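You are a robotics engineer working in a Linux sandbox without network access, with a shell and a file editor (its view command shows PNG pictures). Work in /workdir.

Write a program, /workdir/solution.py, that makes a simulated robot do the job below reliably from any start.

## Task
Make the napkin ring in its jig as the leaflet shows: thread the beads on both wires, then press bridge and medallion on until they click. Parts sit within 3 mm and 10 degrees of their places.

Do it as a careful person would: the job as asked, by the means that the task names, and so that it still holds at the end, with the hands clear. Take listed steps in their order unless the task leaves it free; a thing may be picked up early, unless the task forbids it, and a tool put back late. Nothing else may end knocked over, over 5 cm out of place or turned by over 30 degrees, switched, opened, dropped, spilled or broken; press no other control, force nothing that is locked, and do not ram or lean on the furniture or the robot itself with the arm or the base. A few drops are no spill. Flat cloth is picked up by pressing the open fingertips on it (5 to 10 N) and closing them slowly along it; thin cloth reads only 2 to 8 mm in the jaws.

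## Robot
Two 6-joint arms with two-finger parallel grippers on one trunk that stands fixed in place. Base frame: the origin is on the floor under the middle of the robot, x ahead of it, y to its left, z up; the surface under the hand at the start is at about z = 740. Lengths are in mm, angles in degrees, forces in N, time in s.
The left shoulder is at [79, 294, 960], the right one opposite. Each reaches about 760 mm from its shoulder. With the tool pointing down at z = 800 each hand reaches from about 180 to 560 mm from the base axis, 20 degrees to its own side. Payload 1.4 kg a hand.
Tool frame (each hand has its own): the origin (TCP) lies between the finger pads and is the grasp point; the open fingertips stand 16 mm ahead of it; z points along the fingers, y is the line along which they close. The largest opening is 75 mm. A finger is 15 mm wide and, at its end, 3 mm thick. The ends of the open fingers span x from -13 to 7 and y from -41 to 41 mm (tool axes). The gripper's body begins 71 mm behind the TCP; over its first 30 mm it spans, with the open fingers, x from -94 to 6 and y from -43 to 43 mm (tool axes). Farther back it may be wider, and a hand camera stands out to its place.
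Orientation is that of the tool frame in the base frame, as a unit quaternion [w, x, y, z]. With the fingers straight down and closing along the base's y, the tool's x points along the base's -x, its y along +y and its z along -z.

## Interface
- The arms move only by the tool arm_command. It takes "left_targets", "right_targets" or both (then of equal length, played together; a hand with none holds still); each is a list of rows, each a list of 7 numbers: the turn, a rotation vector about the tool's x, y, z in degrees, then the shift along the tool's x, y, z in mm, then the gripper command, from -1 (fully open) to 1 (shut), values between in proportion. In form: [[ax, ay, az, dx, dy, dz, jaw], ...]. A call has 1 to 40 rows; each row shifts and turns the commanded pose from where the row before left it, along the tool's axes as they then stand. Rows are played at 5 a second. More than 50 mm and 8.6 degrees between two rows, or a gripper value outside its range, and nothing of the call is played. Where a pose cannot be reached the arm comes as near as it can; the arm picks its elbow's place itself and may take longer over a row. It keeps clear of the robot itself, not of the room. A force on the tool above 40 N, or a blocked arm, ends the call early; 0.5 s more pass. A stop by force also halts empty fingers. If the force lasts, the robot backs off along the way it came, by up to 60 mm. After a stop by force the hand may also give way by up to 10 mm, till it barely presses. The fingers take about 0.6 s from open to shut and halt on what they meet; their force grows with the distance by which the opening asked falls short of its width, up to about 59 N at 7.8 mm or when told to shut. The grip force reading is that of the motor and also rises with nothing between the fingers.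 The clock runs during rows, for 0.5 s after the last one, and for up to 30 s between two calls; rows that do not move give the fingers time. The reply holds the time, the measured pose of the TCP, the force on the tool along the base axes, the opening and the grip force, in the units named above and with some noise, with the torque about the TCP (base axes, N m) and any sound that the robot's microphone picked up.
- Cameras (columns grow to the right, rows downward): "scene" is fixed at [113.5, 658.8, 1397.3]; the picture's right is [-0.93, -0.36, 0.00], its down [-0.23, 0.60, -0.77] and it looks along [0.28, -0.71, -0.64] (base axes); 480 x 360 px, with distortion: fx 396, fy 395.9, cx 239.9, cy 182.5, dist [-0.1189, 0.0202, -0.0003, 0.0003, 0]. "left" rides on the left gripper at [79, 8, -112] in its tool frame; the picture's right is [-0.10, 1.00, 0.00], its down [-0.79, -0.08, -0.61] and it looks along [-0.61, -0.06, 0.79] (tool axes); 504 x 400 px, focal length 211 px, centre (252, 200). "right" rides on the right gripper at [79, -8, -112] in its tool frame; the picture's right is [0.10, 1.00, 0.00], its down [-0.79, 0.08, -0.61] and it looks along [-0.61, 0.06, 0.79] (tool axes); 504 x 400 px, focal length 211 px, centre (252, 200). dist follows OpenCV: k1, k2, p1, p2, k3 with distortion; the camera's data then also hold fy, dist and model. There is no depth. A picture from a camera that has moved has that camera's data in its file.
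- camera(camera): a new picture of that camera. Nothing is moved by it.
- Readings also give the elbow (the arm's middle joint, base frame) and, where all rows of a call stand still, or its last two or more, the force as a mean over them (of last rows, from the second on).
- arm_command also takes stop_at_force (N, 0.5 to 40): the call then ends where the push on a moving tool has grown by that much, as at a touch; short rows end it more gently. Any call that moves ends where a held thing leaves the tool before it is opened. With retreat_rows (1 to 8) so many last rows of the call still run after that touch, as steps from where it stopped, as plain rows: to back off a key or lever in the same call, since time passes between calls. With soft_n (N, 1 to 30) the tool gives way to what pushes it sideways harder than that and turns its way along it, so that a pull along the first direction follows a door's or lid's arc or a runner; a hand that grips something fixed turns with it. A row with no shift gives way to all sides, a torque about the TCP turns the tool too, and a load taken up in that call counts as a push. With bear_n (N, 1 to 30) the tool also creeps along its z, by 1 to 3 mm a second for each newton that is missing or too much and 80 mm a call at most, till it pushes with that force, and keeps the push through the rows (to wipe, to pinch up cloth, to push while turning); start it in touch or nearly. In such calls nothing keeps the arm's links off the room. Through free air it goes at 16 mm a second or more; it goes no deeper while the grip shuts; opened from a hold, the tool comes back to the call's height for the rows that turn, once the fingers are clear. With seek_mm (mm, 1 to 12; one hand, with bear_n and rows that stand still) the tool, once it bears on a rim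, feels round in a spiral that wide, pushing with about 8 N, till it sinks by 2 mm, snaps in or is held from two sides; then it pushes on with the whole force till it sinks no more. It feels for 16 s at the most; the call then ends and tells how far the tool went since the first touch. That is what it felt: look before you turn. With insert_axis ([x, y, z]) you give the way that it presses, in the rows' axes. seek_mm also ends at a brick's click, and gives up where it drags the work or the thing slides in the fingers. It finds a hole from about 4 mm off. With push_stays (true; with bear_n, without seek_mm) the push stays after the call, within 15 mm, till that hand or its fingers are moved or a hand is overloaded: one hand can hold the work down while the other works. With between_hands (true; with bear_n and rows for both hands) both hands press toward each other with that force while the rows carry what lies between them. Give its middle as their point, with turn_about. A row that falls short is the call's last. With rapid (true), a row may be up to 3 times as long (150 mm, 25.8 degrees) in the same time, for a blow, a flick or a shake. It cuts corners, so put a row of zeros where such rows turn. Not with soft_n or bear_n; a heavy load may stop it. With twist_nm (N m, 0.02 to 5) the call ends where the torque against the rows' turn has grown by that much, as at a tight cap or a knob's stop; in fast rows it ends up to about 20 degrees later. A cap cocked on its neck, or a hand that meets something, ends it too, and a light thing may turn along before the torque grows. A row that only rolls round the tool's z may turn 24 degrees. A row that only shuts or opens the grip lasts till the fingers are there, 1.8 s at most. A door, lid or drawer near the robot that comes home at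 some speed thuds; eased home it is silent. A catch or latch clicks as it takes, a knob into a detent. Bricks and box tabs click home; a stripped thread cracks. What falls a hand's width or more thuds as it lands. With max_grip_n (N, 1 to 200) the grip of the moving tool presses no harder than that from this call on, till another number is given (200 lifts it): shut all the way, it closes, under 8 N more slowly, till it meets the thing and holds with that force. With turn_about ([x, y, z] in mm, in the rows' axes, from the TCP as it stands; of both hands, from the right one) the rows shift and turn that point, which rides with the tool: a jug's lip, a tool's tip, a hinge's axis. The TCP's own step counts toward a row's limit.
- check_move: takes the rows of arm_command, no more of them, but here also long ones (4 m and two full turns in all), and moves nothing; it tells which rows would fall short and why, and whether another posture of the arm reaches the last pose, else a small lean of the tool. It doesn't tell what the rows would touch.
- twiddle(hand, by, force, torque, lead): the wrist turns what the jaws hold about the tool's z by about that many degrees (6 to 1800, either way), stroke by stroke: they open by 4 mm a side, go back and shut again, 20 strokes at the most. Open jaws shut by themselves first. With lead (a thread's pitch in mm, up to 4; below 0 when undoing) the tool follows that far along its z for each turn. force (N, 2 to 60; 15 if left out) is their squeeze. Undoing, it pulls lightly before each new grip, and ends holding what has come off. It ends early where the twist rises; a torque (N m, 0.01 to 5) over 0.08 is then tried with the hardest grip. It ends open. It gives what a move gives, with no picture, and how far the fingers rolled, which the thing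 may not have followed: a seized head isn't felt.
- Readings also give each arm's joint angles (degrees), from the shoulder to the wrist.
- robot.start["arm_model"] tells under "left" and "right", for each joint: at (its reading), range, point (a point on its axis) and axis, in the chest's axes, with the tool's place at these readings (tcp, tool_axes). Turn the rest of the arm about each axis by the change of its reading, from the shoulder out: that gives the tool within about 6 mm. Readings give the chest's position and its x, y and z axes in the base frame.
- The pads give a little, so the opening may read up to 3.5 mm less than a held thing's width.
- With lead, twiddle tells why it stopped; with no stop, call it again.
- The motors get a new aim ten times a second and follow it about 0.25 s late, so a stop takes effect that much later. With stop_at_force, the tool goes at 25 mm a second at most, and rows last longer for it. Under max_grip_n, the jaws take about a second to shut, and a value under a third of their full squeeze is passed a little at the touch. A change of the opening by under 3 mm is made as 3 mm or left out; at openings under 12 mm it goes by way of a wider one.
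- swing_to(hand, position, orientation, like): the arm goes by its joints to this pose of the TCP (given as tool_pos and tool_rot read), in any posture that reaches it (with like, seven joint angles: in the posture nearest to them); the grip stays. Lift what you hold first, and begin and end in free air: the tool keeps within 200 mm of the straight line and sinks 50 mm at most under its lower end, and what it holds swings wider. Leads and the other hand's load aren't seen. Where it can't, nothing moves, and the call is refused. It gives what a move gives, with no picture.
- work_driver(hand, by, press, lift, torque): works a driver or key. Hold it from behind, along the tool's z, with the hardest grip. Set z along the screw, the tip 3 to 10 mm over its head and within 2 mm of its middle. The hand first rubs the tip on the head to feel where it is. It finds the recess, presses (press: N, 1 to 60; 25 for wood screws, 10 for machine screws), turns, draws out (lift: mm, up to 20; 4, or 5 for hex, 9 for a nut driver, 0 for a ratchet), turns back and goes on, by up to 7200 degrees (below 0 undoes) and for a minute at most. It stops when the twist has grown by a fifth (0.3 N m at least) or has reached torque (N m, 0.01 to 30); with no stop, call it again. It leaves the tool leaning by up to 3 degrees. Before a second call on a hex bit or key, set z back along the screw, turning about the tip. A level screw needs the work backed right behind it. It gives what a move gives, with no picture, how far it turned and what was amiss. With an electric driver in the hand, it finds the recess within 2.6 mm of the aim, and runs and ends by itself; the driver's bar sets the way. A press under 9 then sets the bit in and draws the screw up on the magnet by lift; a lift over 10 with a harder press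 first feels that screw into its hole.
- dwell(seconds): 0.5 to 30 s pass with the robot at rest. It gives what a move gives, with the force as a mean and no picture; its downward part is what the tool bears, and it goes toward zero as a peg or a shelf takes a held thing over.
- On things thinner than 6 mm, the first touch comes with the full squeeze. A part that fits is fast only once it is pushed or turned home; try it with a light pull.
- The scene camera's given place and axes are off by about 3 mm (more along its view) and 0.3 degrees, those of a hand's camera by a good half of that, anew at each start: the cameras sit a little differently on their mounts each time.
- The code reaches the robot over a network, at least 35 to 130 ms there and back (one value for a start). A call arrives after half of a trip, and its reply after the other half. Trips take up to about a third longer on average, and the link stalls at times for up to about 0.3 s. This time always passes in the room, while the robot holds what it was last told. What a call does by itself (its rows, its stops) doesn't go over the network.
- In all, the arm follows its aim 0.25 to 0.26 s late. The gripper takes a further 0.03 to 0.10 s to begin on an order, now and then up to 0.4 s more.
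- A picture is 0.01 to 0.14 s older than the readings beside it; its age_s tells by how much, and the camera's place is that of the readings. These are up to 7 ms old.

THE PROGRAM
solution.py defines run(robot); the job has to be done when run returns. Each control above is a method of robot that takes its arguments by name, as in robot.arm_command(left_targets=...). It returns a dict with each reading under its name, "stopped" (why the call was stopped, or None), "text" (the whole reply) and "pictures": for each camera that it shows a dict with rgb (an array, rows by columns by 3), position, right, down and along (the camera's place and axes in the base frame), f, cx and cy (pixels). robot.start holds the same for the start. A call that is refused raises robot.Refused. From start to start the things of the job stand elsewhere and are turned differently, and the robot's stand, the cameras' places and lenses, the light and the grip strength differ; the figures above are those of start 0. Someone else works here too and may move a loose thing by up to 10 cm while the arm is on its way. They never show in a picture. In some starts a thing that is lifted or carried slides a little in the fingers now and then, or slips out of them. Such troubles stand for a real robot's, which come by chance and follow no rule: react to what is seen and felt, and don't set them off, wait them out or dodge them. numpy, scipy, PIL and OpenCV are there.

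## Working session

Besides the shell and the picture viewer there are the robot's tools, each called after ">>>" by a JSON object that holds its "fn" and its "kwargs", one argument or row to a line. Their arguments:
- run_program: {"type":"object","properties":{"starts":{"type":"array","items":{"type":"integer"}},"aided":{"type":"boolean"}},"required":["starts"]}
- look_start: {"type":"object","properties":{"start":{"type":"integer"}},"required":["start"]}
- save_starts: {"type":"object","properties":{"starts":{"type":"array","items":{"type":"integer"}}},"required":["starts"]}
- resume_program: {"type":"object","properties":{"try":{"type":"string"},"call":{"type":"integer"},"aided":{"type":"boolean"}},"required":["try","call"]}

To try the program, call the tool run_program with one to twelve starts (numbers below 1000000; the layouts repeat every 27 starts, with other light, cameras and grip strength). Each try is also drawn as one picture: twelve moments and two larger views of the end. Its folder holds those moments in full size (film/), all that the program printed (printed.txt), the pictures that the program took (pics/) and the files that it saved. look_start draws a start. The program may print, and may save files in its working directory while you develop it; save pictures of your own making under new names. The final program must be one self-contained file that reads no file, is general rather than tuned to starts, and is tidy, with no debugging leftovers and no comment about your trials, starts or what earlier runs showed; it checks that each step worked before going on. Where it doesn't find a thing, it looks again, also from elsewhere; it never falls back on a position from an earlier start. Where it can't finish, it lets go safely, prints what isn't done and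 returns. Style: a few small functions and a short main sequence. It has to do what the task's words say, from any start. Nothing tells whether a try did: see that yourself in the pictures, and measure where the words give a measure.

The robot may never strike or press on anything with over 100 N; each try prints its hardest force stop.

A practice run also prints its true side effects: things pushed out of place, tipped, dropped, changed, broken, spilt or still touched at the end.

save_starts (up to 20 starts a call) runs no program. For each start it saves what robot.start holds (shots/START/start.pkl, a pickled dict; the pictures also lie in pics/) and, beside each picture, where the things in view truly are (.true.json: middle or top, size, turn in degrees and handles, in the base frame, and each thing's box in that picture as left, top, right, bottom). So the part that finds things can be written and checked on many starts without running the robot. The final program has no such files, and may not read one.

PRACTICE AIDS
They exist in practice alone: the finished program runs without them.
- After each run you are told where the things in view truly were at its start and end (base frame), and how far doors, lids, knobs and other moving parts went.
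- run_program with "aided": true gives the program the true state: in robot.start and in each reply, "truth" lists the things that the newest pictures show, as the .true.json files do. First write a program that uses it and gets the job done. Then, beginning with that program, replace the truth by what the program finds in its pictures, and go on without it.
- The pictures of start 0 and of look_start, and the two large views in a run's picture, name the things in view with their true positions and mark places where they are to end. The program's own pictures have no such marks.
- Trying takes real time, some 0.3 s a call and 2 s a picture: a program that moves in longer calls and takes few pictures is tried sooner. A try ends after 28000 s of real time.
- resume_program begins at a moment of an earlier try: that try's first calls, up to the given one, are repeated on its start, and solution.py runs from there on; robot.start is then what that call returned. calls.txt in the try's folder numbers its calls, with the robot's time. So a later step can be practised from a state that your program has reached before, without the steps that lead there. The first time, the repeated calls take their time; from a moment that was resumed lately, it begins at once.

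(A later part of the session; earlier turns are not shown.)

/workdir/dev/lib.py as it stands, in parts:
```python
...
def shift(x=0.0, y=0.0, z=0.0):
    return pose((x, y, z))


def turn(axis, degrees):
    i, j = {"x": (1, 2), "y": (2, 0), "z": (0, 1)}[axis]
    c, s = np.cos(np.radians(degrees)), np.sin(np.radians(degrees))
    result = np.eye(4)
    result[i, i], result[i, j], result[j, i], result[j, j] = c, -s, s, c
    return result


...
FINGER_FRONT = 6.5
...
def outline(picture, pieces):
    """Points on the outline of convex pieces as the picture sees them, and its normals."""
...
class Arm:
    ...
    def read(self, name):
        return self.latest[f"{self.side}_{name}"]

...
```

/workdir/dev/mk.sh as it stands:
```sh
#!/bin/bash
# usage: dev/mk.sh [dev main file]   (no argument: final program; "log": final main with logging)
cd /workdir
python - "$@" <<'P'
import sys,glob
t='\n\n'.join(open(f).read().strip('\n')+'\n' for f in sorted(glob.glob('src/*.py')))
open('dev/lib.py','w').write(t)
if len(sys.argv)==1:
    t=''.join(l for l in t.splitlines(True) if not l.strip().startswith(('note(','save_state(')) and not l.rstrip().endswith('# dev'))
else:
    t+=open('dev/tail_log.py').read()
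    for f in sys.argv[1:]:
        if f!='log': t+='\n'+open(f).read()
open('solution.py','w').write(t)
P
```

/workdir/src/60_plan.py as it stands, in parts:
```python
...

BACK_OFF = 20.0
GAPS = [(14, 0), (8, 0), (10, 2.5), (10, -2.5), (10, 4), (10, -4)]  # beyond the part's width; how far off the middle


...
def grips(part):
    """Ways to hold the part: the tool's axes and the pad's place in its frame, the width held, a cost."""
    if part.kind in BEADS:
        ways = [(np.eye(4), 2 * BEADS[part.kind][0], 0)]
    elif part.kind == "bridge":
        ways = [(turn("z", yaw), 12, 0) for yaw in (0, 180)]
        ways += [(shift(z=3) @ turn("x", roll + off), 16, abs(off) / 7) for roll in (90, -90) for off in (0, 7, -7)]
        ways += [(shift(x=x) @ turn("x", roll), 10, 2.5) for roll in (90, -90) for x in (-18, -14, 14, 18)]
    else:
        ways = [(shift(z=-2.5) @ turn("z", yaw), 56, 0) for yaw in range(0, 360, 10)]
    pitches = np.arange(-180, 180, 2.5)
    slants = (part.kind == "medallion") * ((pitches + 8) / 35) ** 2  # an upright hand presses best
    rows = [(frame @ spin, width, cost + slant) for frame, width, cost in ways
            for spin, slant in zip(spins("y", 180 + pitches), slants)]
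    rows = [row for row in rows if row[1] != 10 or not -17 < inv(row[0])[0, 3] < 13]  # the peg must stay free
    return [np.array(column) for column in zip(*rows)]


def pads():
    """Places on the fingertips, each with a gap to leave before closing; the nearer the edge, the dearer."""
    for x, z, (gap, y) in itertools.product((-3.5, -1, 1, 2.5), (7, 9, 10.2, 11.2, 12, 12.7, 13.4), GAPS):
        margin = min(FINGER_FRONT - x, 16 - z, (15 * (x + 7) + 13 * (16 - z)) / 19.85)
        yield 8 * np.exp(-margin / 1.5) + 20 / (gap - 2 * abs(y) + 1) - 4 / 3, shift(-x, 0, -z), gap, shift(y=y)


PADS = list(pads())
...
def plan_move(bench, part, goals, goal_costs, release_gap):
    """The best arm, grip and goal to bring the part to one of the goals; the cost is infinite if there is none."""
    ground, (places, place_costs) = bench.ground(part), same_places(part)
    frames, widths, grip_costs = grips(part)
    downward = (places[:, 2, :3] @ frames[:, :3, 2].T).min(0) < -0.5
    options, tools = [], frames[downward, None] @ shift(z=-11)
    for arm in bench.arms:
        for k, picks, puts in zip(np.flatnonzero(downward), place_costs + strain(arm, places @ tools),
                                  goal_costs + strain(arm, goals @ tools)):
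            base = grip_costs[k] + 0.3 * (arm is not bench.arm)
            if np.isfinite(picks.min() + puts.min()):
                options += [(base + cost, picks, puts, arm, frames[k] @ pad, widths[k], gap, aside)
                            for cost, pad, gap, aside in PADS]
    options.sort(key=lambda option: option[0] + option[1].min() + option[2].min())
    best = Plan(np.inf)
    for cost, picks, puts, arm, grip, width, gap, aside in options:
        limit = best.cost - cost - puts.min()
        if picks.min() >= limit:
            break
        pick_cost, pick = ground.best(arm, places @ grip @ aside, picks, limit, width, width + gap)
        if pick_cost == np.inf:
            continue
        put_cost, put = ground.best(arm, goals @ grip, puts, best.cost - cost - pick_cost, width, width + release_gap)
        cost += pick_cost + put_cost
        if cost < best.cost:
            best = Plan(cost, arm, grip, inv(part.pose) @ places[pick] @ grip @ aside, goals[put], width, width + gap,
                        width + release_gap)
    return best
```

```bash
cd /workdir && python - <<'P'
def sub(f,a,b):
    t=open(f).read(); assert t.count(a)==1,(f,a); open(f,'w').write(t.replace(a,b))
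f='src/60_plan.py'
sub(f,'''    rows = [row for row in rows if row[1] != 10 or not -17 < inv(row[0])[0, 3] < 13]  # the peg must stay free
''','')
sub(f,'''(shift(x=x) @ turn("x", roll), 10, 2.5) for roll in (90, -90) for x in (-18, -14, 14, 18)]''','''(shift(x=x) @ turn("x", roll), BESIDE_PEG, 2.5) for roll in (90, -90) for x in (-18, -13, 13, 18)]''')
sub(f,'''BACK_OFF = 20.0
''','''BACK_OFF = 20.0
BESIDE_PEG = 10  # the bridge's width in a grip on its top and bottom beside the peg
''')
sub(f,'''def pads():''','''def inset(x, z):
    """How far a place lies inside the fingertip's outline."""
    return min(FINGER_FRONT - x, 16 - z, (15 * (x + 7) + 13 * (16 - z)) / 19.85)


def pads():''')
sub(f,'''        margin = min(FINGER_FRONT - x, 16 - z, (15 * (x + 7) + 13 * (16 - z)) / 19.85)
        yield 8 * np.exp(-margin / 1.5) + 20''','''        yield 8 * np.exp(-inset(x, z) / 1.5) + 20''')
sub(f,'''            base = grip_costs[k] + 0.3 * (arm is not bench.arm)
''','''            base, peg = grip_costs[k] + 0.3 * (arm is not bench.arm), inv(frames[k])[::2, 3]
''')
sub(f,'''                            for cost, pad, gap, aside in PADS]''','''                            for cost, pad, gap, aside in PADS
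                            if widths[k] != BESIDE_PEG or inset(*peg - pad[::2, 3]) < -4]''')
P
dev/mk.sh log; cd dev; (FULL=1 MINC=0 python t_plan.py bridge 1 6 7 14 23 26 > /tmp/p1.txt & WORST=1 FULL=1 MINC=0 python t_plan.py bridge 1 6 7 14 23 26 > /tmp/p2.txt; wait); cut -c1-130 /tmp/p1.txt; echo; cut -c1-130 /tmp/p2.txt; awk 'length>120' ../src/*.py | grep -v note
```

```text
1 bridge [-100   83    6] 4s c3.9 REGRIP g14 left w10.0 pad[-13.1 0. 21.7] pick z[0.5 0.03 -0.87] y[-0.07 1. 0. ] q[-30 30 124 -1 
1 bridge [-110   40    6] 1s c3.9  g14 left w16.0 pad[1. -3. 11.2] pick z[0.11 -0.07 -0.99] y[0.5 0.87 0. ] q[-30 47 90 35 0 0] | 
6 bridge [101  64   6] 2s c9.9  g10 left w16.0 pad[2.6 -3. 13.7] pick z[0.37 0.16 -0.92] y[-0.64 0.76 -0.12] q[-14 74 37 50 -14 -5
7 bridge [ 140 -149    6] 2s c3.3 REGRIP g14 right w16.0 pad[2.5 -3. 12.7] pick z[0.1 0.73 -0.68] y[-0.99 0.14 0. ] q[16 80 33 44 
7 bridge [-170  -30    6] 0s c3.7  g14 right w16.0 pad[-3.5 -3. 11.2] pick z[0.02 0.04 -1. ] y[-0.87 0.5 0. ] q[57 58 70 50 0 -3] 
14 bridge [-104 -130    6] 4s c3.6 REGRIP g14 left w10.0 pad[18.8 -0. 8.9] pick z[-0.05 -0.12 -0.99] y[0.93 -0.36 0. ] q[-55 67 52
14 bridge [-170  140    6] 0s c3.8  g14 left w16.0 pad[-3.5 -3. 13.1] pick z[-0.07 -0.11 -0.99] y[0.26 0.96 -0.12] q[-18 30 123 29
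23 bridge [-129  141    6] 7s c12.2  g10 left w16.0 pad[1. 3. 13.8] pick z[0.12 -0.05 -0.99] y[0.99 -0.05 0.12] q[-44 34 115 24 -3
26 bridge [ -72 -175   16] 5s c3.5 REGRIP g14 right w10.0 pad[18.9 -0. 12.8] pick z[-0.03 0.08 -1. ] y[0.94 0.34 0. ] q[8 38 106 3
26 bridge [-170 -150    6] 0s c3.3  g14 right w16.0 pad[-3.5 3. 11.2] pick z[-0.04 -0.01 -1. ] y[-0.26 0.97 -0. ] q[29 33 118 31 -

1 bridge [-100   83    6] 4s c7.7  g10 left w16.0 pad[-3.5 -3. 13.4] pick z[0.17 0.01 -0.98] y[-0.07 1. 0. ] q[-23 46 93 36 -4 -30
6 bridge [101  64   6] 2s c6.0 REGRIP g14 left w10.0 pad[-11.3 -0. 25. ] pick z[0.49 0.41 -0.77] y[-0.64 0.77 0. ] q[-21 74 42 47 
6 bridge [-170  -90    6] 1s c2.8  g14 right w16.0 pad[-1. 3. 11.2] pick z[-0.06 0.06 -1. ] y[-0.71 -0.71 0. ] q[49 51 82 49 -6 -8
7 bridge [ 140 -149    6] 2s c8.2 REGRIP g10 right w16.0 pad[-3.7 3. 13.7] pick z[0.17 0.44 -0.88] y[0.98 -0.14 0.12] q[15 83 29 5
7 bridge [-170 -150    6] 1s c2.7  g14 right w16.0 pad[-1. 3. 11.2] pick z[0.08 -0.04 -1. ] y[0.5 0.87 0. ] q[40 37 109 35 4 67] |
14 bridge [-104 -130    6] 4s c3.7 REGRIP g14 left w10.0 pad[19.1 0. 5.1] pick z[-0.14 -0.36 -0.92] y[0.93 -0.36 0. ] q[-48 61 63 
14 bridge [-170   80    6] 1s c2.9  g14 left w16.0 pad[-3.5 -3. 11.2] pick z[-0.04 0.02 -1. ] y[0.5 0.87 0. ] q[-32 38 109 39 0 -5
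23 bridge [-129  141    6] 6s c11.9  g10 left w16.0 pad[-3.5 3. 13.8] pick z[0.13 0.08 -0.99] y[0.99 -0.05 0.12] q[-44 41 105 36 -
26 bridge [ -72 -175   16] 6s c3.5 REGRIP g14 right w10.0 pad[17. -0. 12.] pick z[-0.01 0.04 -1. ] y[0.94 0.34 0. ] q[10 40 103 41
26 bridge [-170 -150    6] 1s c2.9  g14 right w16.0 pad[-3.5 3. 11.2] pick z[-0.04 -0.01 -1. ] y[-0.26 0.97 -0. ] q[28 36 114 36 -
```

```bash
cd /workdir && ls && cat dev/mk.sh && wc -l src/*.py
```

```text
dev
pics
runs
shots
solution.py
src
start0
v
#!/bin/bash
# usage: dev/mk.sh [dev main file]   (no argument: final program; "log": final main with logging)
cd /workdir
python - "$@" <<'P'
import sys,glob
t='\n\n'.join(open(f).read().strip('\n')+'\n' for f in sorted(glob.glob('src/*.py')))
open('dev/lib.py','w').write(t)
if len(sys.argv)==1:
    t=''.join(l for l in t.splitlines(True) if not l.strip().startswith(('note(','save_state(')) and not l.rstrip().endswith('# dev'))
else:
    t+=open('dev/tail_log.py').read()
    for f in sys.argv[1:]:
        if f!='log': t+='\n'+open(f).read()
open('solution.py','w').write(t)
P
  110 src/10_head.py
   31 src/20_kin.py
   51 src/25_hand.py
  168 src/30_picture.py
  203 src/35_parts.py
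   89 src/36_find.py
   84 src/40_model.py
  119 src/50_arm.py
  143 src/60_plan.py
  133 src/70_bench.py
  142 src/80_job.py
  136 src/85_steps.py
   96 src/90_main.py
 1505 total
```

```bash
cd /workdir && cat src/10_head.py src/70_bench.py src/80_job.py
```

```text
"""Make the napkin ring: thread the beads, then press the bridge and the medallion on.

All places are in the jig's frame (origin on the table under the jig's middle, y along
the ring's frame, z up; mm and degrees). Each arm learns its own errors from every
picture in which it sees the jig, so that its true place is known in that frame.
"""
import collections
import copy
import functools
import itertools

import cv2
import numpy as np
from numpy.linalg import inv, norm
from scipy.linalg import block_diag
from scipy.spatial.transform import Rotation

TABLE_Z = 740.0
JIG = (-30.0, 30.0, -60.0, 60.0, 16.0)  # boxes: x from, x to, y from, y to, height
BOARDS = [(-118.0, 118.0, 102.3, 198.2, 10.0), (-84.9, 84.9, -198.2, -102.7, 10.0)]
BOARD_CHAMFER = 1.7
STUDS = ([(x - 1.5, x + 1.5, y - 1.5, y + 1.5, 15.0) for x in (-96, -48, 0, 48, 96) for y in (126, 174)]
         + [(-68.0, -42.0, y - 4.0, y + 4.0, 16.0) for y in (-132, -168)] + [(31.5, 36.5, -152.5, -147.5, 15.0)])
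TABLE_FRONT = -222.0
WIRE_Y = (30.0, -30.0)
WIRE_FOOT, WIRE_TOP = 18.0, 79.0
BEAD_ORDER = ("white", "blue", "white", "gold")
BEADS = {"white": (8.5, 7.0), "blue": (8.5, 7.0), "gold": (7.5, 5.5), "green": (8.5, 7.0)}  # radius, half height
BRIDGE_SEAT, MEDALLION_SEAT = 77.0, 94.5  # heights of the bridge's middle and the medallion's face when home
LIGHT_GRIP = 22
UP = np.array([0.0, 0.0, 1.0])


class Trouble(Exception):
    """A step did not work out."""


def name(kind):
    return f"{kind} bead" if kind in BEADS else kind


# ---------------------------------------------------------------- poses

def pose(position=(0, 0, 0), rotation=np.eye(3)):
    result = np.eye(4)
    result[:3, :3], result[:3, 3] = rotation, position
    return result


def shift(x=0.0, y=0.0, z=0.0):
    return pose((x, y, z))


def turn(axis, degrees):
    i, j = {"x": (1, 2), "y": (2, 0), "z": (0, 1)}[axis]
    c, s = np.cos(np.radians(degrees)), np.sin(np.radians(degrees))
    result = np.eye(4)
    result[i, i], result[i, j], result[j, i], result[j, j] = c, -s, s, c
    return result


def apply(frame, points):
    return np.asarray(points) @ frame[:3, :3].T + frame[:3, 3]


def motion(step, centre=(0, 0, 0)):
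    """The motion that turns by step[3:] about centre and shifts by step[:3]."""
    rotation = Rotation.from_rotvec(step[3:], degrees=True).as_matrix()
    return pose(step[:3] + (centre - rotation @ centre), rotation)


def step_of(frame, centre=(0, 0, 0)):
    turned = Rotation.from_matrix(frame[:3, :3]).as_rotvec(degrees=True)
    return np.r_[apply(frame, centre) - centre, turned]


def unit(vectors):
    return vectors / (norm(vectors, axis=-1, keepdims=True) + 1e-12)


def angle(a, b):
    return np.degrees(np.arccos(np.clip(unit(a) @ unit(b), -1, 1)))


def heading(vector):
    return np.degrees(np.arctan2(vector[1], vector[0]))


def ramp(values, low, high):
    return np.clip((values - low) / (high - low), 0, 1)


def level_at(x, y):
    """The height of table, board or jig."""
    level = np.zeros(np.shape(x))
    for x0, x1, y0, y1, top in [JIG, *BOARDS]:
        level = np.where((x > x0) & (x < x1) & (y > y0) & (y < y1), top, level)
    return level


def grid(xs, ys, z=0.0):
    x, y = np.meshgrid(xs, ys, indexing="ij")
    return np.dstack([x, y, np.full(x.shape, z)])


def pointing(yaw, pitch, lean=0.0):
    """A tool that points down, swung forward by pitch and sideways by lean."""
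    return turn("z", yaw) @ turn("y", -pitch) @ turn("x", lean) @ turn("y", 180)


# ---------------------------------------------------------------- the bench

SURVEY = [((-130, 90, 160), -10, -5), ((-20, 30, 150), -75, 10), ((50, 110, 150), -10, 25)]  # for the left arm


class Bench:
    """Both arms, the loose parts as last seen and the ring as far as it is built."""

    def __init__(self, robot):
        latest = dict(robot.start, clicked=False)
        self.arms = [Arm(robot, side, latest) for side in ARM_FOOT]
        self.parts, self.built = [], []
        self.held = self.taken_at = self.set_down = None
        self.attempt = 0
        self.leaflet = np.array([0.0, 170.0])

    def ring_pieces(self):
        frame = corners(-4.5, 4.5, -37, 37, JIG[4], WIRE_FOOT)
        return wires() + [frame] + [piece for part in self.built for piece in part.placed_pieces()]

    def ground(self, without=None, ring=True):
        loose = [piece for part in self.parts if part is not without for piece in part.placed_pieces()]
        return Ground(loose + (self.ring_pieces() if ring else []), self.leaflet)

    def look(self):
        picture = self.arm.look()
        for piece in self.ring_pieces():
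            picture.hide(piece)
        return picture

    def look_from(self, tool):
        self.travel(tool)
        if self.arm.asked_opening < FULL_OPENING:
            self.arm.grip(FULL_OPENING)
        return self.look()

    def use(self, arm):
        if arm is not self.arm:
            self.park()
            self.arm = arm

    def park(self):
        arm = self.arm
        reading = shift(240, 30 * arm.sign, -10) @ pointing(0, 0)
        self.travel(arm.model.tool(solve_joints(reading)))

    def park_both(self):
        for self.arm in self.arms:
            self.park()

    def travel(self, goal):
        """Go by the joints, lifted over whatever stands in the way, and straight down at the end."""
        arm, ground = self.arm, self.ground(self.held)
        start, end = arm.joints, arm.model.joints(goal)
        count = max(int(abs(end - start).sum() / 14), len(straight(arm.tool, goal, 35, 7)))
        tools = np.array([arm.model.tool(joints) for joints in np.linspace(start, end, count + 1)])
        points = np.r_[finger_points(int(arm.asked_opening or arm.read("opening")), -72, 16, 9), arm.body]
        if self.held:
            points = np.r_[points, apply(self.held.pose, np.concatenate(self.held.pieces)[::3])]
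        spots = points @ tools[:, :3, :3].transpose(0, 2, 1) + tools[:, None, :3, 3]
        lifts = np.maximum(np.maximum(18 - ground.room(spots, 25), 50 - spots[..., 2].min(1)), 0)
        steps = np.arange(count + 1)
        lifts = (lifts - 12 * np.maximum(abs(steps - steps[:, None]) - 1, 0)).max(1)
        tools[:, 2, 3] += lifts
        path = straight(arm.tool, tools[0], 25) + [tools[0]] * int(lifts[0] > 15) + list(tools[1:])
        path += [tools[-1]] * int(lifts[-1] > 15) + straight(tools[-1], goal, 20)
        if not arm.follow(arm.model.joints(np.array(path))):
            raise Trouble(f"the {arm.side} arm was stopped on its way")
        if norm(arm.tool[:3, 3] - goal[:3, 3]) > 4:
            arm.line(goal, stop_at_force=15)
        if norm(arm.tool[:3, 3] - goal[:3, 3]) > 12:
            raise Trouble(f"the {arm.side} arm did not get to its place")

    def survey(self):
        """Look at the bench with both hands and list the loose parts."""
        pictures = []
        for arm in sorted(self.arms, key=lambda arm: arm is not self.arm):
            self.use(arm)
            pictures.append(self.find_jig())
            for (x, y, z), yaw, pitch in SURVEY:
                leans = np.array([pointing(yaw * arm.sign, more) for more in range(pitch, 55, 5)])
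                tools = shift(x, y * arm.sign, z) @ leans
                pictures += [self.look_from(tool) for tool in tools[strain(arm, tools) < 3][:1]]
        self.leaflet = find_leaflet(pictures)
        self.parts = find_parts(pictures, self.leaflet)
        note('parts', [(p.kind, p.middle.round()) for p in self.parts], self.leaflet)

    def find_jig(self):
        arm = self.arm
        for x, y, yaw, pitch in [(370, 240, 20, 15), (330, 180, 0, 10), (400, 330, 35, 20)]:
            reading = shift(x, -y * arm.sign, -20) @ pointing(-yaw * arm.sign, pitch)
            picture = self.look_from(arm.model.tool(solve_joints(reading)))
            if picture.placed:
                return picture
        raise Trouble("the jig was not found")

    def view(self, target, yaws):
        """Pictures of a place from about those directions, counted from the arm's own."""
        arm, ground, pictures = self.arm, self.ground(), []
        ahead = heading(target - arm.model.true_foot()[:3, 3])
        for wish in yaws:
            ways = list(itertools.product((55, 75, 95, 115), range(-100, 101, 10), range(-10, 50, 5)))
            tools = np.array([shift(*target) @ shift(z=z) @ pointing(ahead + yaw, pitch) for z, yaw, pitch in ways])
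            wishes = [z / 60 + abs(yaw - wish) / 15 + abs(pitch - 10) / 25 for z, yaw, pitch in ways]
            cost, best = ground.best(arm, shift(z=-15) @ tools, strain(arm, tools) + wishes, np.inf, FULL_OPENING)
            if np.isfinite(cost):
                pictures.append(self.look_from(tools[best]))
        return pictures

    def inspect(self, kind):
        """A part of that kind, fitted to close views; after mishaps another one is taken."""
        for again in range(3):
            if again:
                self.survey()
            parts = [part for part in self.parts if part.kind == kind]
            if parts:
                part = parts[0] if parts[0] is self.set_down else parts[self.attempt // 2 % len(parts)]
                self.use(min(self.arms, key=lambda arm: norm(arm.model.true_foot()[:2, 3] - part.middle[:2])
                             - 40 * (arm is self.arm)))
                if self.examine(part):
                    return part
        raise Trouble(f"no {name(kind)} was found")

    def examine(self, part):
        """Fit the part to two close views, and to more if these leave doubt; True if it is there."""
        place, views = part.pose, self.view(part.middle, (-50, 50))
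        if not confirm(part, views):
            part.pose = place
            return confirm(part, views + self.view(part.middle, (100, 0, -100)))
        if part.kind in BEADS and not is_upright(part):
            fit_any(part, views + self.view(part.middle, (100, 0, -100)))
        return True
# ---------------------------------------------------------------- taking and putting down

def pick(bench, part, plan):
    """Take the part; afterwards bench.held is the part with its pose in the tool's frame."""
    arm = plan.arm
    bench.use(arm)
    arm.grip(plan.opening)
    bench.travel(shift(z=32) @ part.pose @ plan.pick)
    picture = bench.look()
    ray = unit(part.middle - picture.eye)  # one picture tells little along this
    yaw_doubt = 9 if part.kind == "bridge" else 1e-4
    doubt = block_diag(inv(np.diag([0.1, 0.1, 1.5]) + 4 * np.outer(ray, ray)), 1e-4, 1e-4, yaw_doubt)
    before = part.middle.copy()  # dev
    share = fit_part(part, [picture], doubt)[0]
    note('pregrasp', round(share, 2), part.middle - before, err(part))
    edge_on = part.kind == "medallion" and angle(part.pose[:3, 2], -ray) > 72
    if share < 0.3 and not edge_on:
        raise Trouble(f"the {name(part.kind)} is no longer where it was")
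    tool = part.pose @ plan.pick
    arm.line(shift(z=14) @ tool)
    arm.settle(tool[:3, 3] + 14 * UP, 1.0)
    if not lower(arm, (0, 0, 0), tool[:3, 3], 5):
        raise Trouble(f"the fingers met something at the {name(part.kind)}")
    arm.settle(tool[:3, 3], 1.3, 0.7)
    bench.look()
    arm.grip(0, max_grip_n=200 if part.kind == "medallion" else LIGHT_GRIP)
    note('grasp', tool[:3, 3] - arm.tool[:3, 3], arm.read('opening'), arm.read('ft_force'))
    bench.parts.remove(part)
    bench.held, bench.taken_at, planned = part, arm.tool, inv(plan.grip)
    part.pose = pose(apply(inv(arm.tool), part.middle) * (1, 0, 1) + planned[:3, 3] * (0, 1, 0), planned[:3, :3])
    check_hold(bench, plan)
    arm.nudge(UP * 20)
    check_hold(bench, plan)


def lower(arm, point, target, stride):
    """Lower that point of the tool to the target, keeping it over it; False if it stays behind."""
    lag = 0.0
    while lag < 6:
        miss = target - apply(arm.tool, point)
        if miss[2] > -0.8:
            return True
        drop = min(stride, -miss[2] + 0.5)
        if not arm.nudge(miss * (0.6, 0.6, 0) - drop * UP, stop_at_force=20):
            return False
        lag = max(lag + drop - ((target - apply(arm.tool, point))[2] - miss[2]), 0)
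    return False


def check_hold(bench, plan):
    give = 2.0 if bench.held.kind == "bridge" else 3.3  # of the pads
    if not -give < bench.arm.read("opening") - plan.width < 0.5:
        raise Trouble(f"the {name(bench.held.kind)} is not in the fingers as it should be")


def hold_at(bench, goal):
    """The tool's pose that puts the held part there."""
    return goal @ inv(bench.held.pose)


def let_go(bench, opening):
    """Open, and draw the fingers straight back till they are clear of the part."""
    part, arm, start = bench.held, bench.arm, bench.arm.tool
    part.pose, bench.held = start @ part.pose, None
    arm.grip(opening)
    note('opened', apply(inv(start), arm.tool[:3, 3]))
    arm.settle(start[:3, 3], 3, 3)
    for tilt in (0, 0, 4, 8, 12):
        sideways = unit(np.cross(UP, start[:3, 2]))
        arm.line(motion(np.r_[0, 0, 0, tilt * sideways], start[:3, 3]) @ start @ shift(z=-BACK_OFF), 7)
        if apply(inv(start), arm.tool[:3, 3])[2] < 4 - BACK_OFF:
            break
    note('backed', apply(inv(start), arm.tool[:3, 3]))
    return part


def put_down(bench, tool, opening):
    bench.travel(shift(z=15) @ tool)
    bench.look()
    lower(bench.arm, (0, 0, 0), tool[:3, 3], 5)
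    bench.set_down = let_go(bench, opening)
    bench.parts.insert(0, bench.set_down)


def free_spots(bench, part):
    """A few places on the bare table in front of the jig with the most room round them."""
    spots = grid(np.arange(-170, -60, 10), np.arange(-150, 151, 10)).reshape(-1, 3)
    ground = bench.ground(part)
    room = cv2.distanceTransform((ground.maps[1] == 0).astype(np.uint8), cv2.DIST_L2, 5)
    room = np.minimum(room[tuple((spots[:, :2] + ground.HALF).astype(int).T)], 60.0)
    chosen = []
    while len(chosen) < 4 and room.max() > (20 if part.kind in BEADS else 40):
        chosen.append(spots[room.argmax()])
        room[norm(spots - chosen[-1], axis=1) < 60] = 0
    return chosen


def resting_goals(bench, part):
    """Where to put the part down for a better grip, and what each pose leaves to be done."""
    if part.kind in BEADS:
        turns = [(turn("z", yaw) @ turn("y", tilt + flip), abs(tilt) / 8 + 3 * (abs(tilt) > 22))
                 for yaw in range(0, 360, 15) for tilt in range(-90, 90, 10) for flip in (0, 180)]
    elif part.kind == "bridge":
        turns = [(turn("z", yaw) @ turn("x", roll), 0) for yaw in range(0, 360, 15) for roll in (90, -90, 0)]
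    else:
        turns = [(turn("z", yaw), abs(yaw) / 30) for yaw in range(-180, 180, 10)]
    points = np.concatenate(part.pieces)
    spots, goals = free_spots(bench, part), []
    for turned, cost in turns:
        height = 1 - apply(turned, points)[:, 2].min()
        goals += [(shift(x, y, height) @ turned, cost) for x, y, _ in spots]
    if not goals:
        raise Trouble("there is no room on the table")
    return [np.array(column) for column in zip(*goals)]


def choose_plan(bench, part, goals, costs, patience):
    """The plan for the part, and whether it leads to a goal rather than to a place for a new grip."""
    direct = Plan(np.inf)
    if part.kind not in BEADS or is_upright(part):
        direct = plan_move(bench, part, goals, costs, 20 if part.kind == "bridge" else 14)
    if direct.cost > patience:
        detour = plan_move(bench, part, *resting_goals(bench, part), 12)
        if detour.cost + patience < direct.cost:
            return detour, False
    if direct.cost == np.inf:
        raise Trouble(f"the {name(part.kind)} cannot be reached")
    return direct, True


def fetch(bench, kind, goals, costs):
    """Take a part of that kind so that it can be brought to one of the goals; regrip it where needed."""
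    for patience in (4.5, 6, 9, 12, 20):
        part = bench.inspect(kind)
        note('inspected', kind, part.middle, part.pose[:3, 2], err(part))
        plan, direct = choose_plan(bench, part, goals, costs, patience)
        note('plan' if direct else 'REGRIP', round(plan.cost, 1), show(part, plan))
        pick(bench, part, plan)
        if direct:
            return plan
        put_down(bench, hold_at(bench, plan.place), plan.release)
    raise Trouble(f"no fitting grip on the {name(kind)} was found")
```

```bash
cd /workdir && cat src/85_steps.py src/90_main.py src/50_arm.py
```

```text
# ---------------------------------------------------------------- putting parts on

TRIES = [(0, 0), (-1, 0), (1, 0), (-2, 0), (2, 0), (-0.5, 1), (-0.5, -1), (0.5, 1), (0.5, -1), (-3, 0), (3, 0),
         (-1.5, 1), (-1.5, -1), (1.5, 1), (1.5, -1), (0, 2), (0, -2)]  # steps along and across the line of sight
FINGERTIP = np.array([6.0, 0.0, 16.0])  # between the lowest corners of fingers that lean forward


def look_again(bench):
    """Find the hand anew, as a load or its end has bent the arm."""
    bench.arm.model.doubt_more()
    picture = bench.arm.look()
    note('  look', round(bench.arm.model.share, 2), *([apply(bench.arm.tool, bench.held.middle), err(bench.held, bench.arm.tool)] if bench.held else [apply(bench.arm.tool, FINGERTIP)]), truth('frame'))
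    return picture


def slip_on(bench, plan, touch, give, has_caught):
    """Lower the held part past the height where a miss would stop it; till it has caught, try beside."""
    arm = bench.arm
    above = hold_at(bench, shift(z=touch + 10 - plan.place[2, 3]) @ plan.place)
    bench.travel(above)
    arm.listen_anew()
    for along, across in TRIES:
        check_hold(bench, plan)
        sight = heading(plan.place[:3, 3] - look_again(bench).eye)
        start = arm.tool
        arm.before_load()
        sink(bench, shift(*apply(turn("z", sight), (1.8 * along, 1.6 * across, 0))) @ above, touch, give)
        if arm.clicked or has_caught(bench, look_again(bench), arm.tool @ bench.held.pose):
            return
        note('MISS', along, across)
        arm.ease(shift(z=above[2, 3] - start[2, 3]) @ start)
    raise Trouble(f"the {name(bench.held.kind)} did not go on")


def sink(bench, goal, touch, give):
    """Go down under the goal till the part is well past the touch, or lags by that much more than in free air."""
    arm, lag, slack = bench.arm, 0.0, 0.0
    for _ in range(40):
        lag = max(lag + arm.steer(bench.held.middle, goal, 2.0), 0)
        height = apply(arm.tool, bench.held.middle)[2] - touch
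        slack = min(lag, 4.0) if height > 2.5 else slack
        if arm.clicked or height < -6 or lag > give + slack:
            break


def bead_has_caught(bench, picture, place):
    """It is below the wire's tip and not beside it; the frame may lean in the jig's slot."""
    picture.hide(apply(place, bench.held.pieces[0]), 3)
    bare = max([WIRE_FOOT] + [part.middle[2] + 7 for part in bench.built if part.kind != "gold"])
    pieces = wires(bare) + [part.placed_pieces()[0] for part in bench.built if part.kind == "gold"]
    frame = fit_brass(pieces, spins("y", (0, -3.5, 3.5)), [1, 0.7, 2, 0.5, 3, 0.7], picture)
    x, y, _ = apply(inv(frame), place[:3, 3])
    note('   caught?', round(np.hypot(x, abs(y) - WIRE_Y[0]), 1), round(place[2, 3] - BEADS[bench.held.kind][1] - WIRE_TOP, 1))
    return np.hypot(x, abs(y) - WIRE_Y[0]) < 4.7 and place[2, 3] - BEADS[bench.held.kind][1] < WIRE_TOP - 3


def bridge_has_caught(bench, picture, place):
    """It is seen over the nearer gold bead and lower than the wires' tips would leave it."""
    place = fit_brass(bench.held.pieces, [place], [1.5, 1.5, 2.5, 2, 2, 1.5], picture)
    for piece in bench.held.pieces:
        picture.hide(apply(place, piece), 1)
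    bead = min(bench.built[-2:], key=lambda bead: norm(bead.middle - picture.eye))
    starts = [shift(x) @ bead.pose for x in (0, -3, 3)]
    seen = fit_brass(bead.pieces, starts, [2, 1, 2, 0.01, 0.01, 0.01], picture)[:3, 3]
    x, y, z = place[:3, 3] + bead.middle - seen
    note('   caught?', round(np.hypot(x, y), 1), round(z, 1))
    return np.hypot(x, y) < 4.2 and z < BRIDGE_SEAT + 5.6


def medallion_has_caught(bench, picture, place):
    return place[2, 3] < MEDALLION_SEAT + 3.3


def press(bench, point, goal, force):
    """Press harder and harder till a click is heard, keeping the ring upright; then ease off."""
    arm = bench.arm
    for count in range(150):
        sunk = apply(goal, point)[2] - apply(arm.tool, point)[2]
        if arm.clicked or arm.read("ft_force")[2] > force or sunk > 9:
            break
        arm.steer(point, goal, 1.5)
        if count % 3 == 2:
            look_again(bench)
    note('pressed', arm.clicked, count, arm.read('ft_force'), sunk)
    arm.ease(goal)
    look_again(bench)
    for _ in range(2):
        arm.steer(point, goal, 0)


def press_home(bench, part):
    """Press a part that sits loose on the ring with the fingertips, one on either side of its middle."""
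    top = part.middle[2] + 5 * (part.kind == "bridge")
    ways = list(itertools.product(range(-15, 16, 5), range(5, 40, 5)))
    tools = np.array([shift(z=top) @ pointing(yaw, pitch) @ shift(*-FINGERTIP) for yaw, pitch in ways])
    slants = [pitch / 15 + abs(yaw) / 20 for yaw, pitch in ways]
    costs = np.array([strain(arm, tools) + slants + (arm is not bench.arm) for arm in bench.arms])
    side, way = np.unravel_index(costs.argmin(), costs.shape)
    note('FINGER', side, ways[way], costs.min())
    bench.use(bench.arms[side])
    bench.look_from(shift(z=40) @ tools[way])
    bench.arm.grip(14, max_grip_n=200)
    bench.arm.line(shift(z=13) @ tools[way])
    look_again(bench)
    bench.arm.before_load()
    press(bench, FINGERTIP, tools[way], 35)
    bench.arm.nudge(20 * UP)
    if not bench.arm.clicked:
        raise Trouble(f"the {part.kind} did not click")


def thread_bead(bench, bead):
    half, (_, y, seat) = BEADS[bead.kind][1], bead.middle
    goals = shift(0, y, WIRE_TOP + half) @ spins("z", range(0, 360, 10))
    plan = fetch(bench, bead.kind, goals, np.zeros(len(goals)))
    slip_on(bench, plan, WIRE_TOP + half, 3, bead_has_caught)
    lower(bench.arm, bench.held.middle, np.array([0, y, seat + 8]), 25)
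    let_go(bench, plan.release)


def put_bridge_on(bench, bridge):
    rolls = np.array([0, 4, -4, 8, -8])
    goals = np.concatenate([bridge.pose @ turn("z", yaw) @ spins("x", rolls) for yaw in (0, 180)])
    plan = fetch(bench, "bridge", goals, np.tile((rolls / 6) ** 2, 2))
    save_state(bench, 'bridge_held', plan)
    slip_on(bench, plan, BRIDGE_SEAT + 7, 13 - 9 * hold_at(bench, plan.place)[2, 2] ** 2, bridge_has_caught)
    bench.arm.ease(bench.arm.tool)
    let_go(bench, plan.release)


def put_medallion_on(bench, medallion):
    plan = fetch(bench, "medallion", medallion.pose[None], np.zeros(1))
    save_state(bench, 'medallion_held', plan)
    slip_on(bench, plan, MEDALLION_SEAT + 5.5, 3.5, medallion_has_caught)
    press(bench, bench.held.middle, hold_at(bench, plan.place), 30)
    let_go(bench, plan.release)
# ---------------------------------------------------------------- the job

def ring_parts():
    """The parts in their places, in the leaflet's order."""
    parts, floor = [], WIRE_FOOT
    for colour in BEAD_ORDER:
        parts += [Part(colour, shift(0, y, floor + BEADS[colour][1])) for y in WIRE_Y]
        floor += 2 * BEADS[colour][1]
    return parts + [Part("bridge", shift(z=BRIDGE_SEAT) @ turn("z", 90)), Part("medallion", shift(z=MEDALLION_SEAT))]


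def shows_on_ring(picture, part):
    """How well the picture shows the part in its place."""
    if part.kind in BEADS:
        aside = unit(np.cross(picture.eye - part.middle, UP))
        spots = [part.middle + y * aside + z * UP for y in (-5, -3.5, 3.5, 5) for z in (-1, 1, 3)]
        note('   colours', {c: picture.at(picture.like[c], np.array(spots)).mean().round(2).item() for c in BEADS})
        return picture.at(picture.like[part.kind], np.array(spots)).mean()
    seen = Part(part.kind, part.pose)
    share = fit_part(seen, [picture], [2, 2, 2, 2, 2, 2], (5, 3, 2))[0]
    note('   seen', share, seen.middle, err(seen), truth('frame'))
    return share


def is_on(bench, part):
    above = part.middle + (0, 0, max(WIRE_TOP - part.middle[2], 0))
    return any(shows_on_ring(picture, part) > 0.55 for yaw in (0, -50, 50) for picture in bench.view(above, [yaw]))


def put_back(bench):
    """Set down what the hand still holds where it came from."""
    if bench.held:
        bench.arm.grip(0)
        if bench.arm.read("opening") > 4:
            put_down(bench, bench.taken_at, bench.arm.read("opening") + 12)
    bench.held = None


def put_on(bench, part):
    {"bridge": put_bridge_on, "medallion": put_medallion_on}.get(part.kind, thread_bead)(bench, part)
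    if not is_on(bench, part):
        raise Trouble(f"the {name(part.kind)} is not on the ring")


def build_in(bench, part):
    """Bring the part home on the ring; after a mishap see how things stand and try again."""
    bench.arm.listen_anew()
    for bench.attempt in range(7):
        try:
            put_back(bench)
            if bench.attempt == 0:
                put_on(bench, part)
            elif not is_on(bench, part):
                bench.survey()
                put_on(bench, part)
            if part.kind not in BEADS and not bench.arm.clicked:
                press_home(bench, part)
            bench.built.append(part)
            save_state(bench, 'built%d' % len(bench.built))
            note('BUILT', part.kind, err(part))
            return
        except Trouble as trouble:
            note('TROUBLE', trouble)
            print(f"Mishap: {trouble}.")
    raise Trouble(f"the {name(part.kind)} could not be put on")


def check_jar(bench, medallion):
    turned, match = jar_turn(medallion, bench.view(medallion.middle, (0,)))
    note('JAR', turned, match)
    if match > 0.45 and 10 < turned < 350:
        raise Trouble("the jar on the medallion does not point as in the leaflet")


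def stand_clear(bench):
    """Let go of whatever is held and take the hand away."""
    for step in (put_back, Bench.park):
        try:
            step(bench)
        except Trouble as trouble:
            print(f"Not done: {trouble}.")


def run(robot):
    bench, parts = Bench(robot), ring_parts()
    try:
        bench.park_both()
        bench.survey()
        for part in parts:
            build_in(bench, part)
        check_jar(bench, parts[-1])
        print("The napkin ring is finished.")
    except Trouble as trouble:
        missing = [name(part.kind) for part in parts[len(bench.built):]]
        print(f"Not done: {trouble}. Not on the ring: {', '.join(missing) or 'nothing'}.")
    stand_clear(bench)
# ---------------------------------------------------------------- moving and looking

class Arm:
    """One arm with its hand and camera. Both arms share the robot's latest reply."""

    def __init__(self, robot, side, latest):
        self.robot, self.side, self.latest = robot, side, latest
        self.sign = 1 if side == "left" else -1
        self.model = ArmModel(robot.start, side)
        self.body = np.r_[box_points(PALM, 8), box_points(WRIST_BOX, 20),
                          apply(self.model.mount, box_points(CAMERA_BOX, 13)),
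                          np.linspace(self.model.mount[:3, 3], STALK_FOOT, 8)]
        self.asked_opening = FULL_OPENING
        self.aim, self.unloaded = np.eye(4), self.model

    def read(self, name):
        return self.latest[f"{self.side}_{name}"]

    @property
    def clicked(self):
        return self.latest["clicked"]

    def listen_anew(self):
        self.latest["clicked"] = False

    @property
    def joints(self):
        return solve_joints(inv(ARM_FOOT[self.side]) @ tool_reading(self.latest, self.side))

    @property
    def tool(self):
        return self.model.tool(self.joints)

    def call(self, control, **arguments):
        """Use one of the robot's controls and note whether a click is heard."""
        try:
            reply = getattr(self.robot, control)(**arguments)
        except self.robot.Refused as refusal:
            raise Trouble(f"the robot refused a call ({refusal})") from refusal
        self.latest["clicked"] |= any(sound in str(reply.get("heard")) for sound in ("snap", "click"))
        return reply

    def play(self, steps, **options):
        """Play rows of shift and turn; True unless the call was stopped."""
        jaw = 1 - 2 * self.asked_opening / FULL_OPENING
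        rows = [[*map(float, step[3:]), *map(float, step[:3]), jaw] for step in steps]
        self.aim = functools.reduce(np.matmul, map(motion, steps), self.aim)
        for first in range(0, len(rows), 40):
            self.latest.update(self.call("arm_command", **{self.side + "_targets": rows[first:first + 40]}, **options))
            if self.latest["stopped"]:
                return False
        return True

    def steer(self, point, goal, drop):
        """Correct the tool's lean and its point's place, going down if that is over the goal; how much it lagged."""
        tool, spot = self.tool, apply(self.tool, point)
        step = step_of(goal @ inv(tool), spot)
        drop *= ramp(norm(step[:2]), 1.8, 0.7)
        step = 0.65 * step * (1, 1, 0, 1, 1, 1) - (0, 0, drop, 0, 0, 0)
        if not self.play([step_of(inv(tool) @ motion(step, spot) @ tool) / 2] * 2):
            raise Trouble(f"the {self.side} arm was stopped over the ring")
        note('   steer', round(drop, 1), apply(self.tool, point), step[3:] / 0.65, self.read('ft_force'))
        return drop + apply(self.tool, point)[2] - spot[2]

    def before_load(self):
        """Note the state that ease goes back to."""
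        self.aim, self.unloaded = self.tool, copy.deepcopy(self.model)

    def ease(self, goal):
        """Take the aim, which lies beyond the tool while it presses, back to the goal."""
        aims = [self.aim] + straight(self.aim, goal, 3, 1.5)
        self.play([step_of(inv(a) @ b) for a, b in zip(aims, aims[1:])])
        self.model = copy.deepcopy(self.unloaded)

    def follow(self, path, **options):
        """Go through a list of joint readings."""
        tools = [links(self.joints)[-1]]
        for joints in path:
            tools += straight(tools[-1], links(joints)[-1], 40, 8)
        return self.play([step_of(inv(a) @ b) for a, b in zip(tools, tools[1:])], **options)

    def line(self, goal, stride=15.0, **options):
        return self.follow(self.model.joints(np.array(straight(self.tool, goal, stride))), **options)

    def nudge(self, offset, **options):
        """Shift the tool without turning it, in steps of 4 mm at most."""
        count = int(norm(offset) / 4) + 1
        return self.play([np.r_[offset @ self.tool[:3, :3] / count, 0, 0, 0]] * count, **options)

    def settle(self, target, tolerance, height_tolerance=1.5):
        """Correct for sag and friction till the tool is at the target."""
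        for _ in range(8):
            miss = target - self.tool[:3, 3]
            if norm(miss[:2]) < tolerance and abs(miss[2]) < height_tolerance:
                break
            self.nudge(0.75 * miss)

    def grip(self, opening, **options):
        self.asked_opening = float(opening)
        self.play(np.zeros((2, 6)), **options)

    def look(self):
        picture = Picture(self.call("camera", camera=self.side)["pictures"][self.side])
        opening = self.read("opening")
        if opening > FULL_OPENING - 2:
            self.model.learn_mount(picture, opening)
        picture.pose = self.model.mount
        for hull in hand_hulls(opening):
            picture.hide(hull, 1)
        picture.placed = self.model.learn(picture, self.joints)
        picture.sort_colours()
        return picture


def straight(start, goal, stride, degrees=5):
    """Poses along the straight way to the goal, at most a stride and so many degrees apart."""
    step = step_of(goal @ inv(start), start[:3, 3])
    count = int(max(norm(step[:3]) / stride, norm(step[3:]) / degrees)) + 1
    return [motion(step * k / count, start[:3, 3]) @ start for k in range(1, count + 1)]
```

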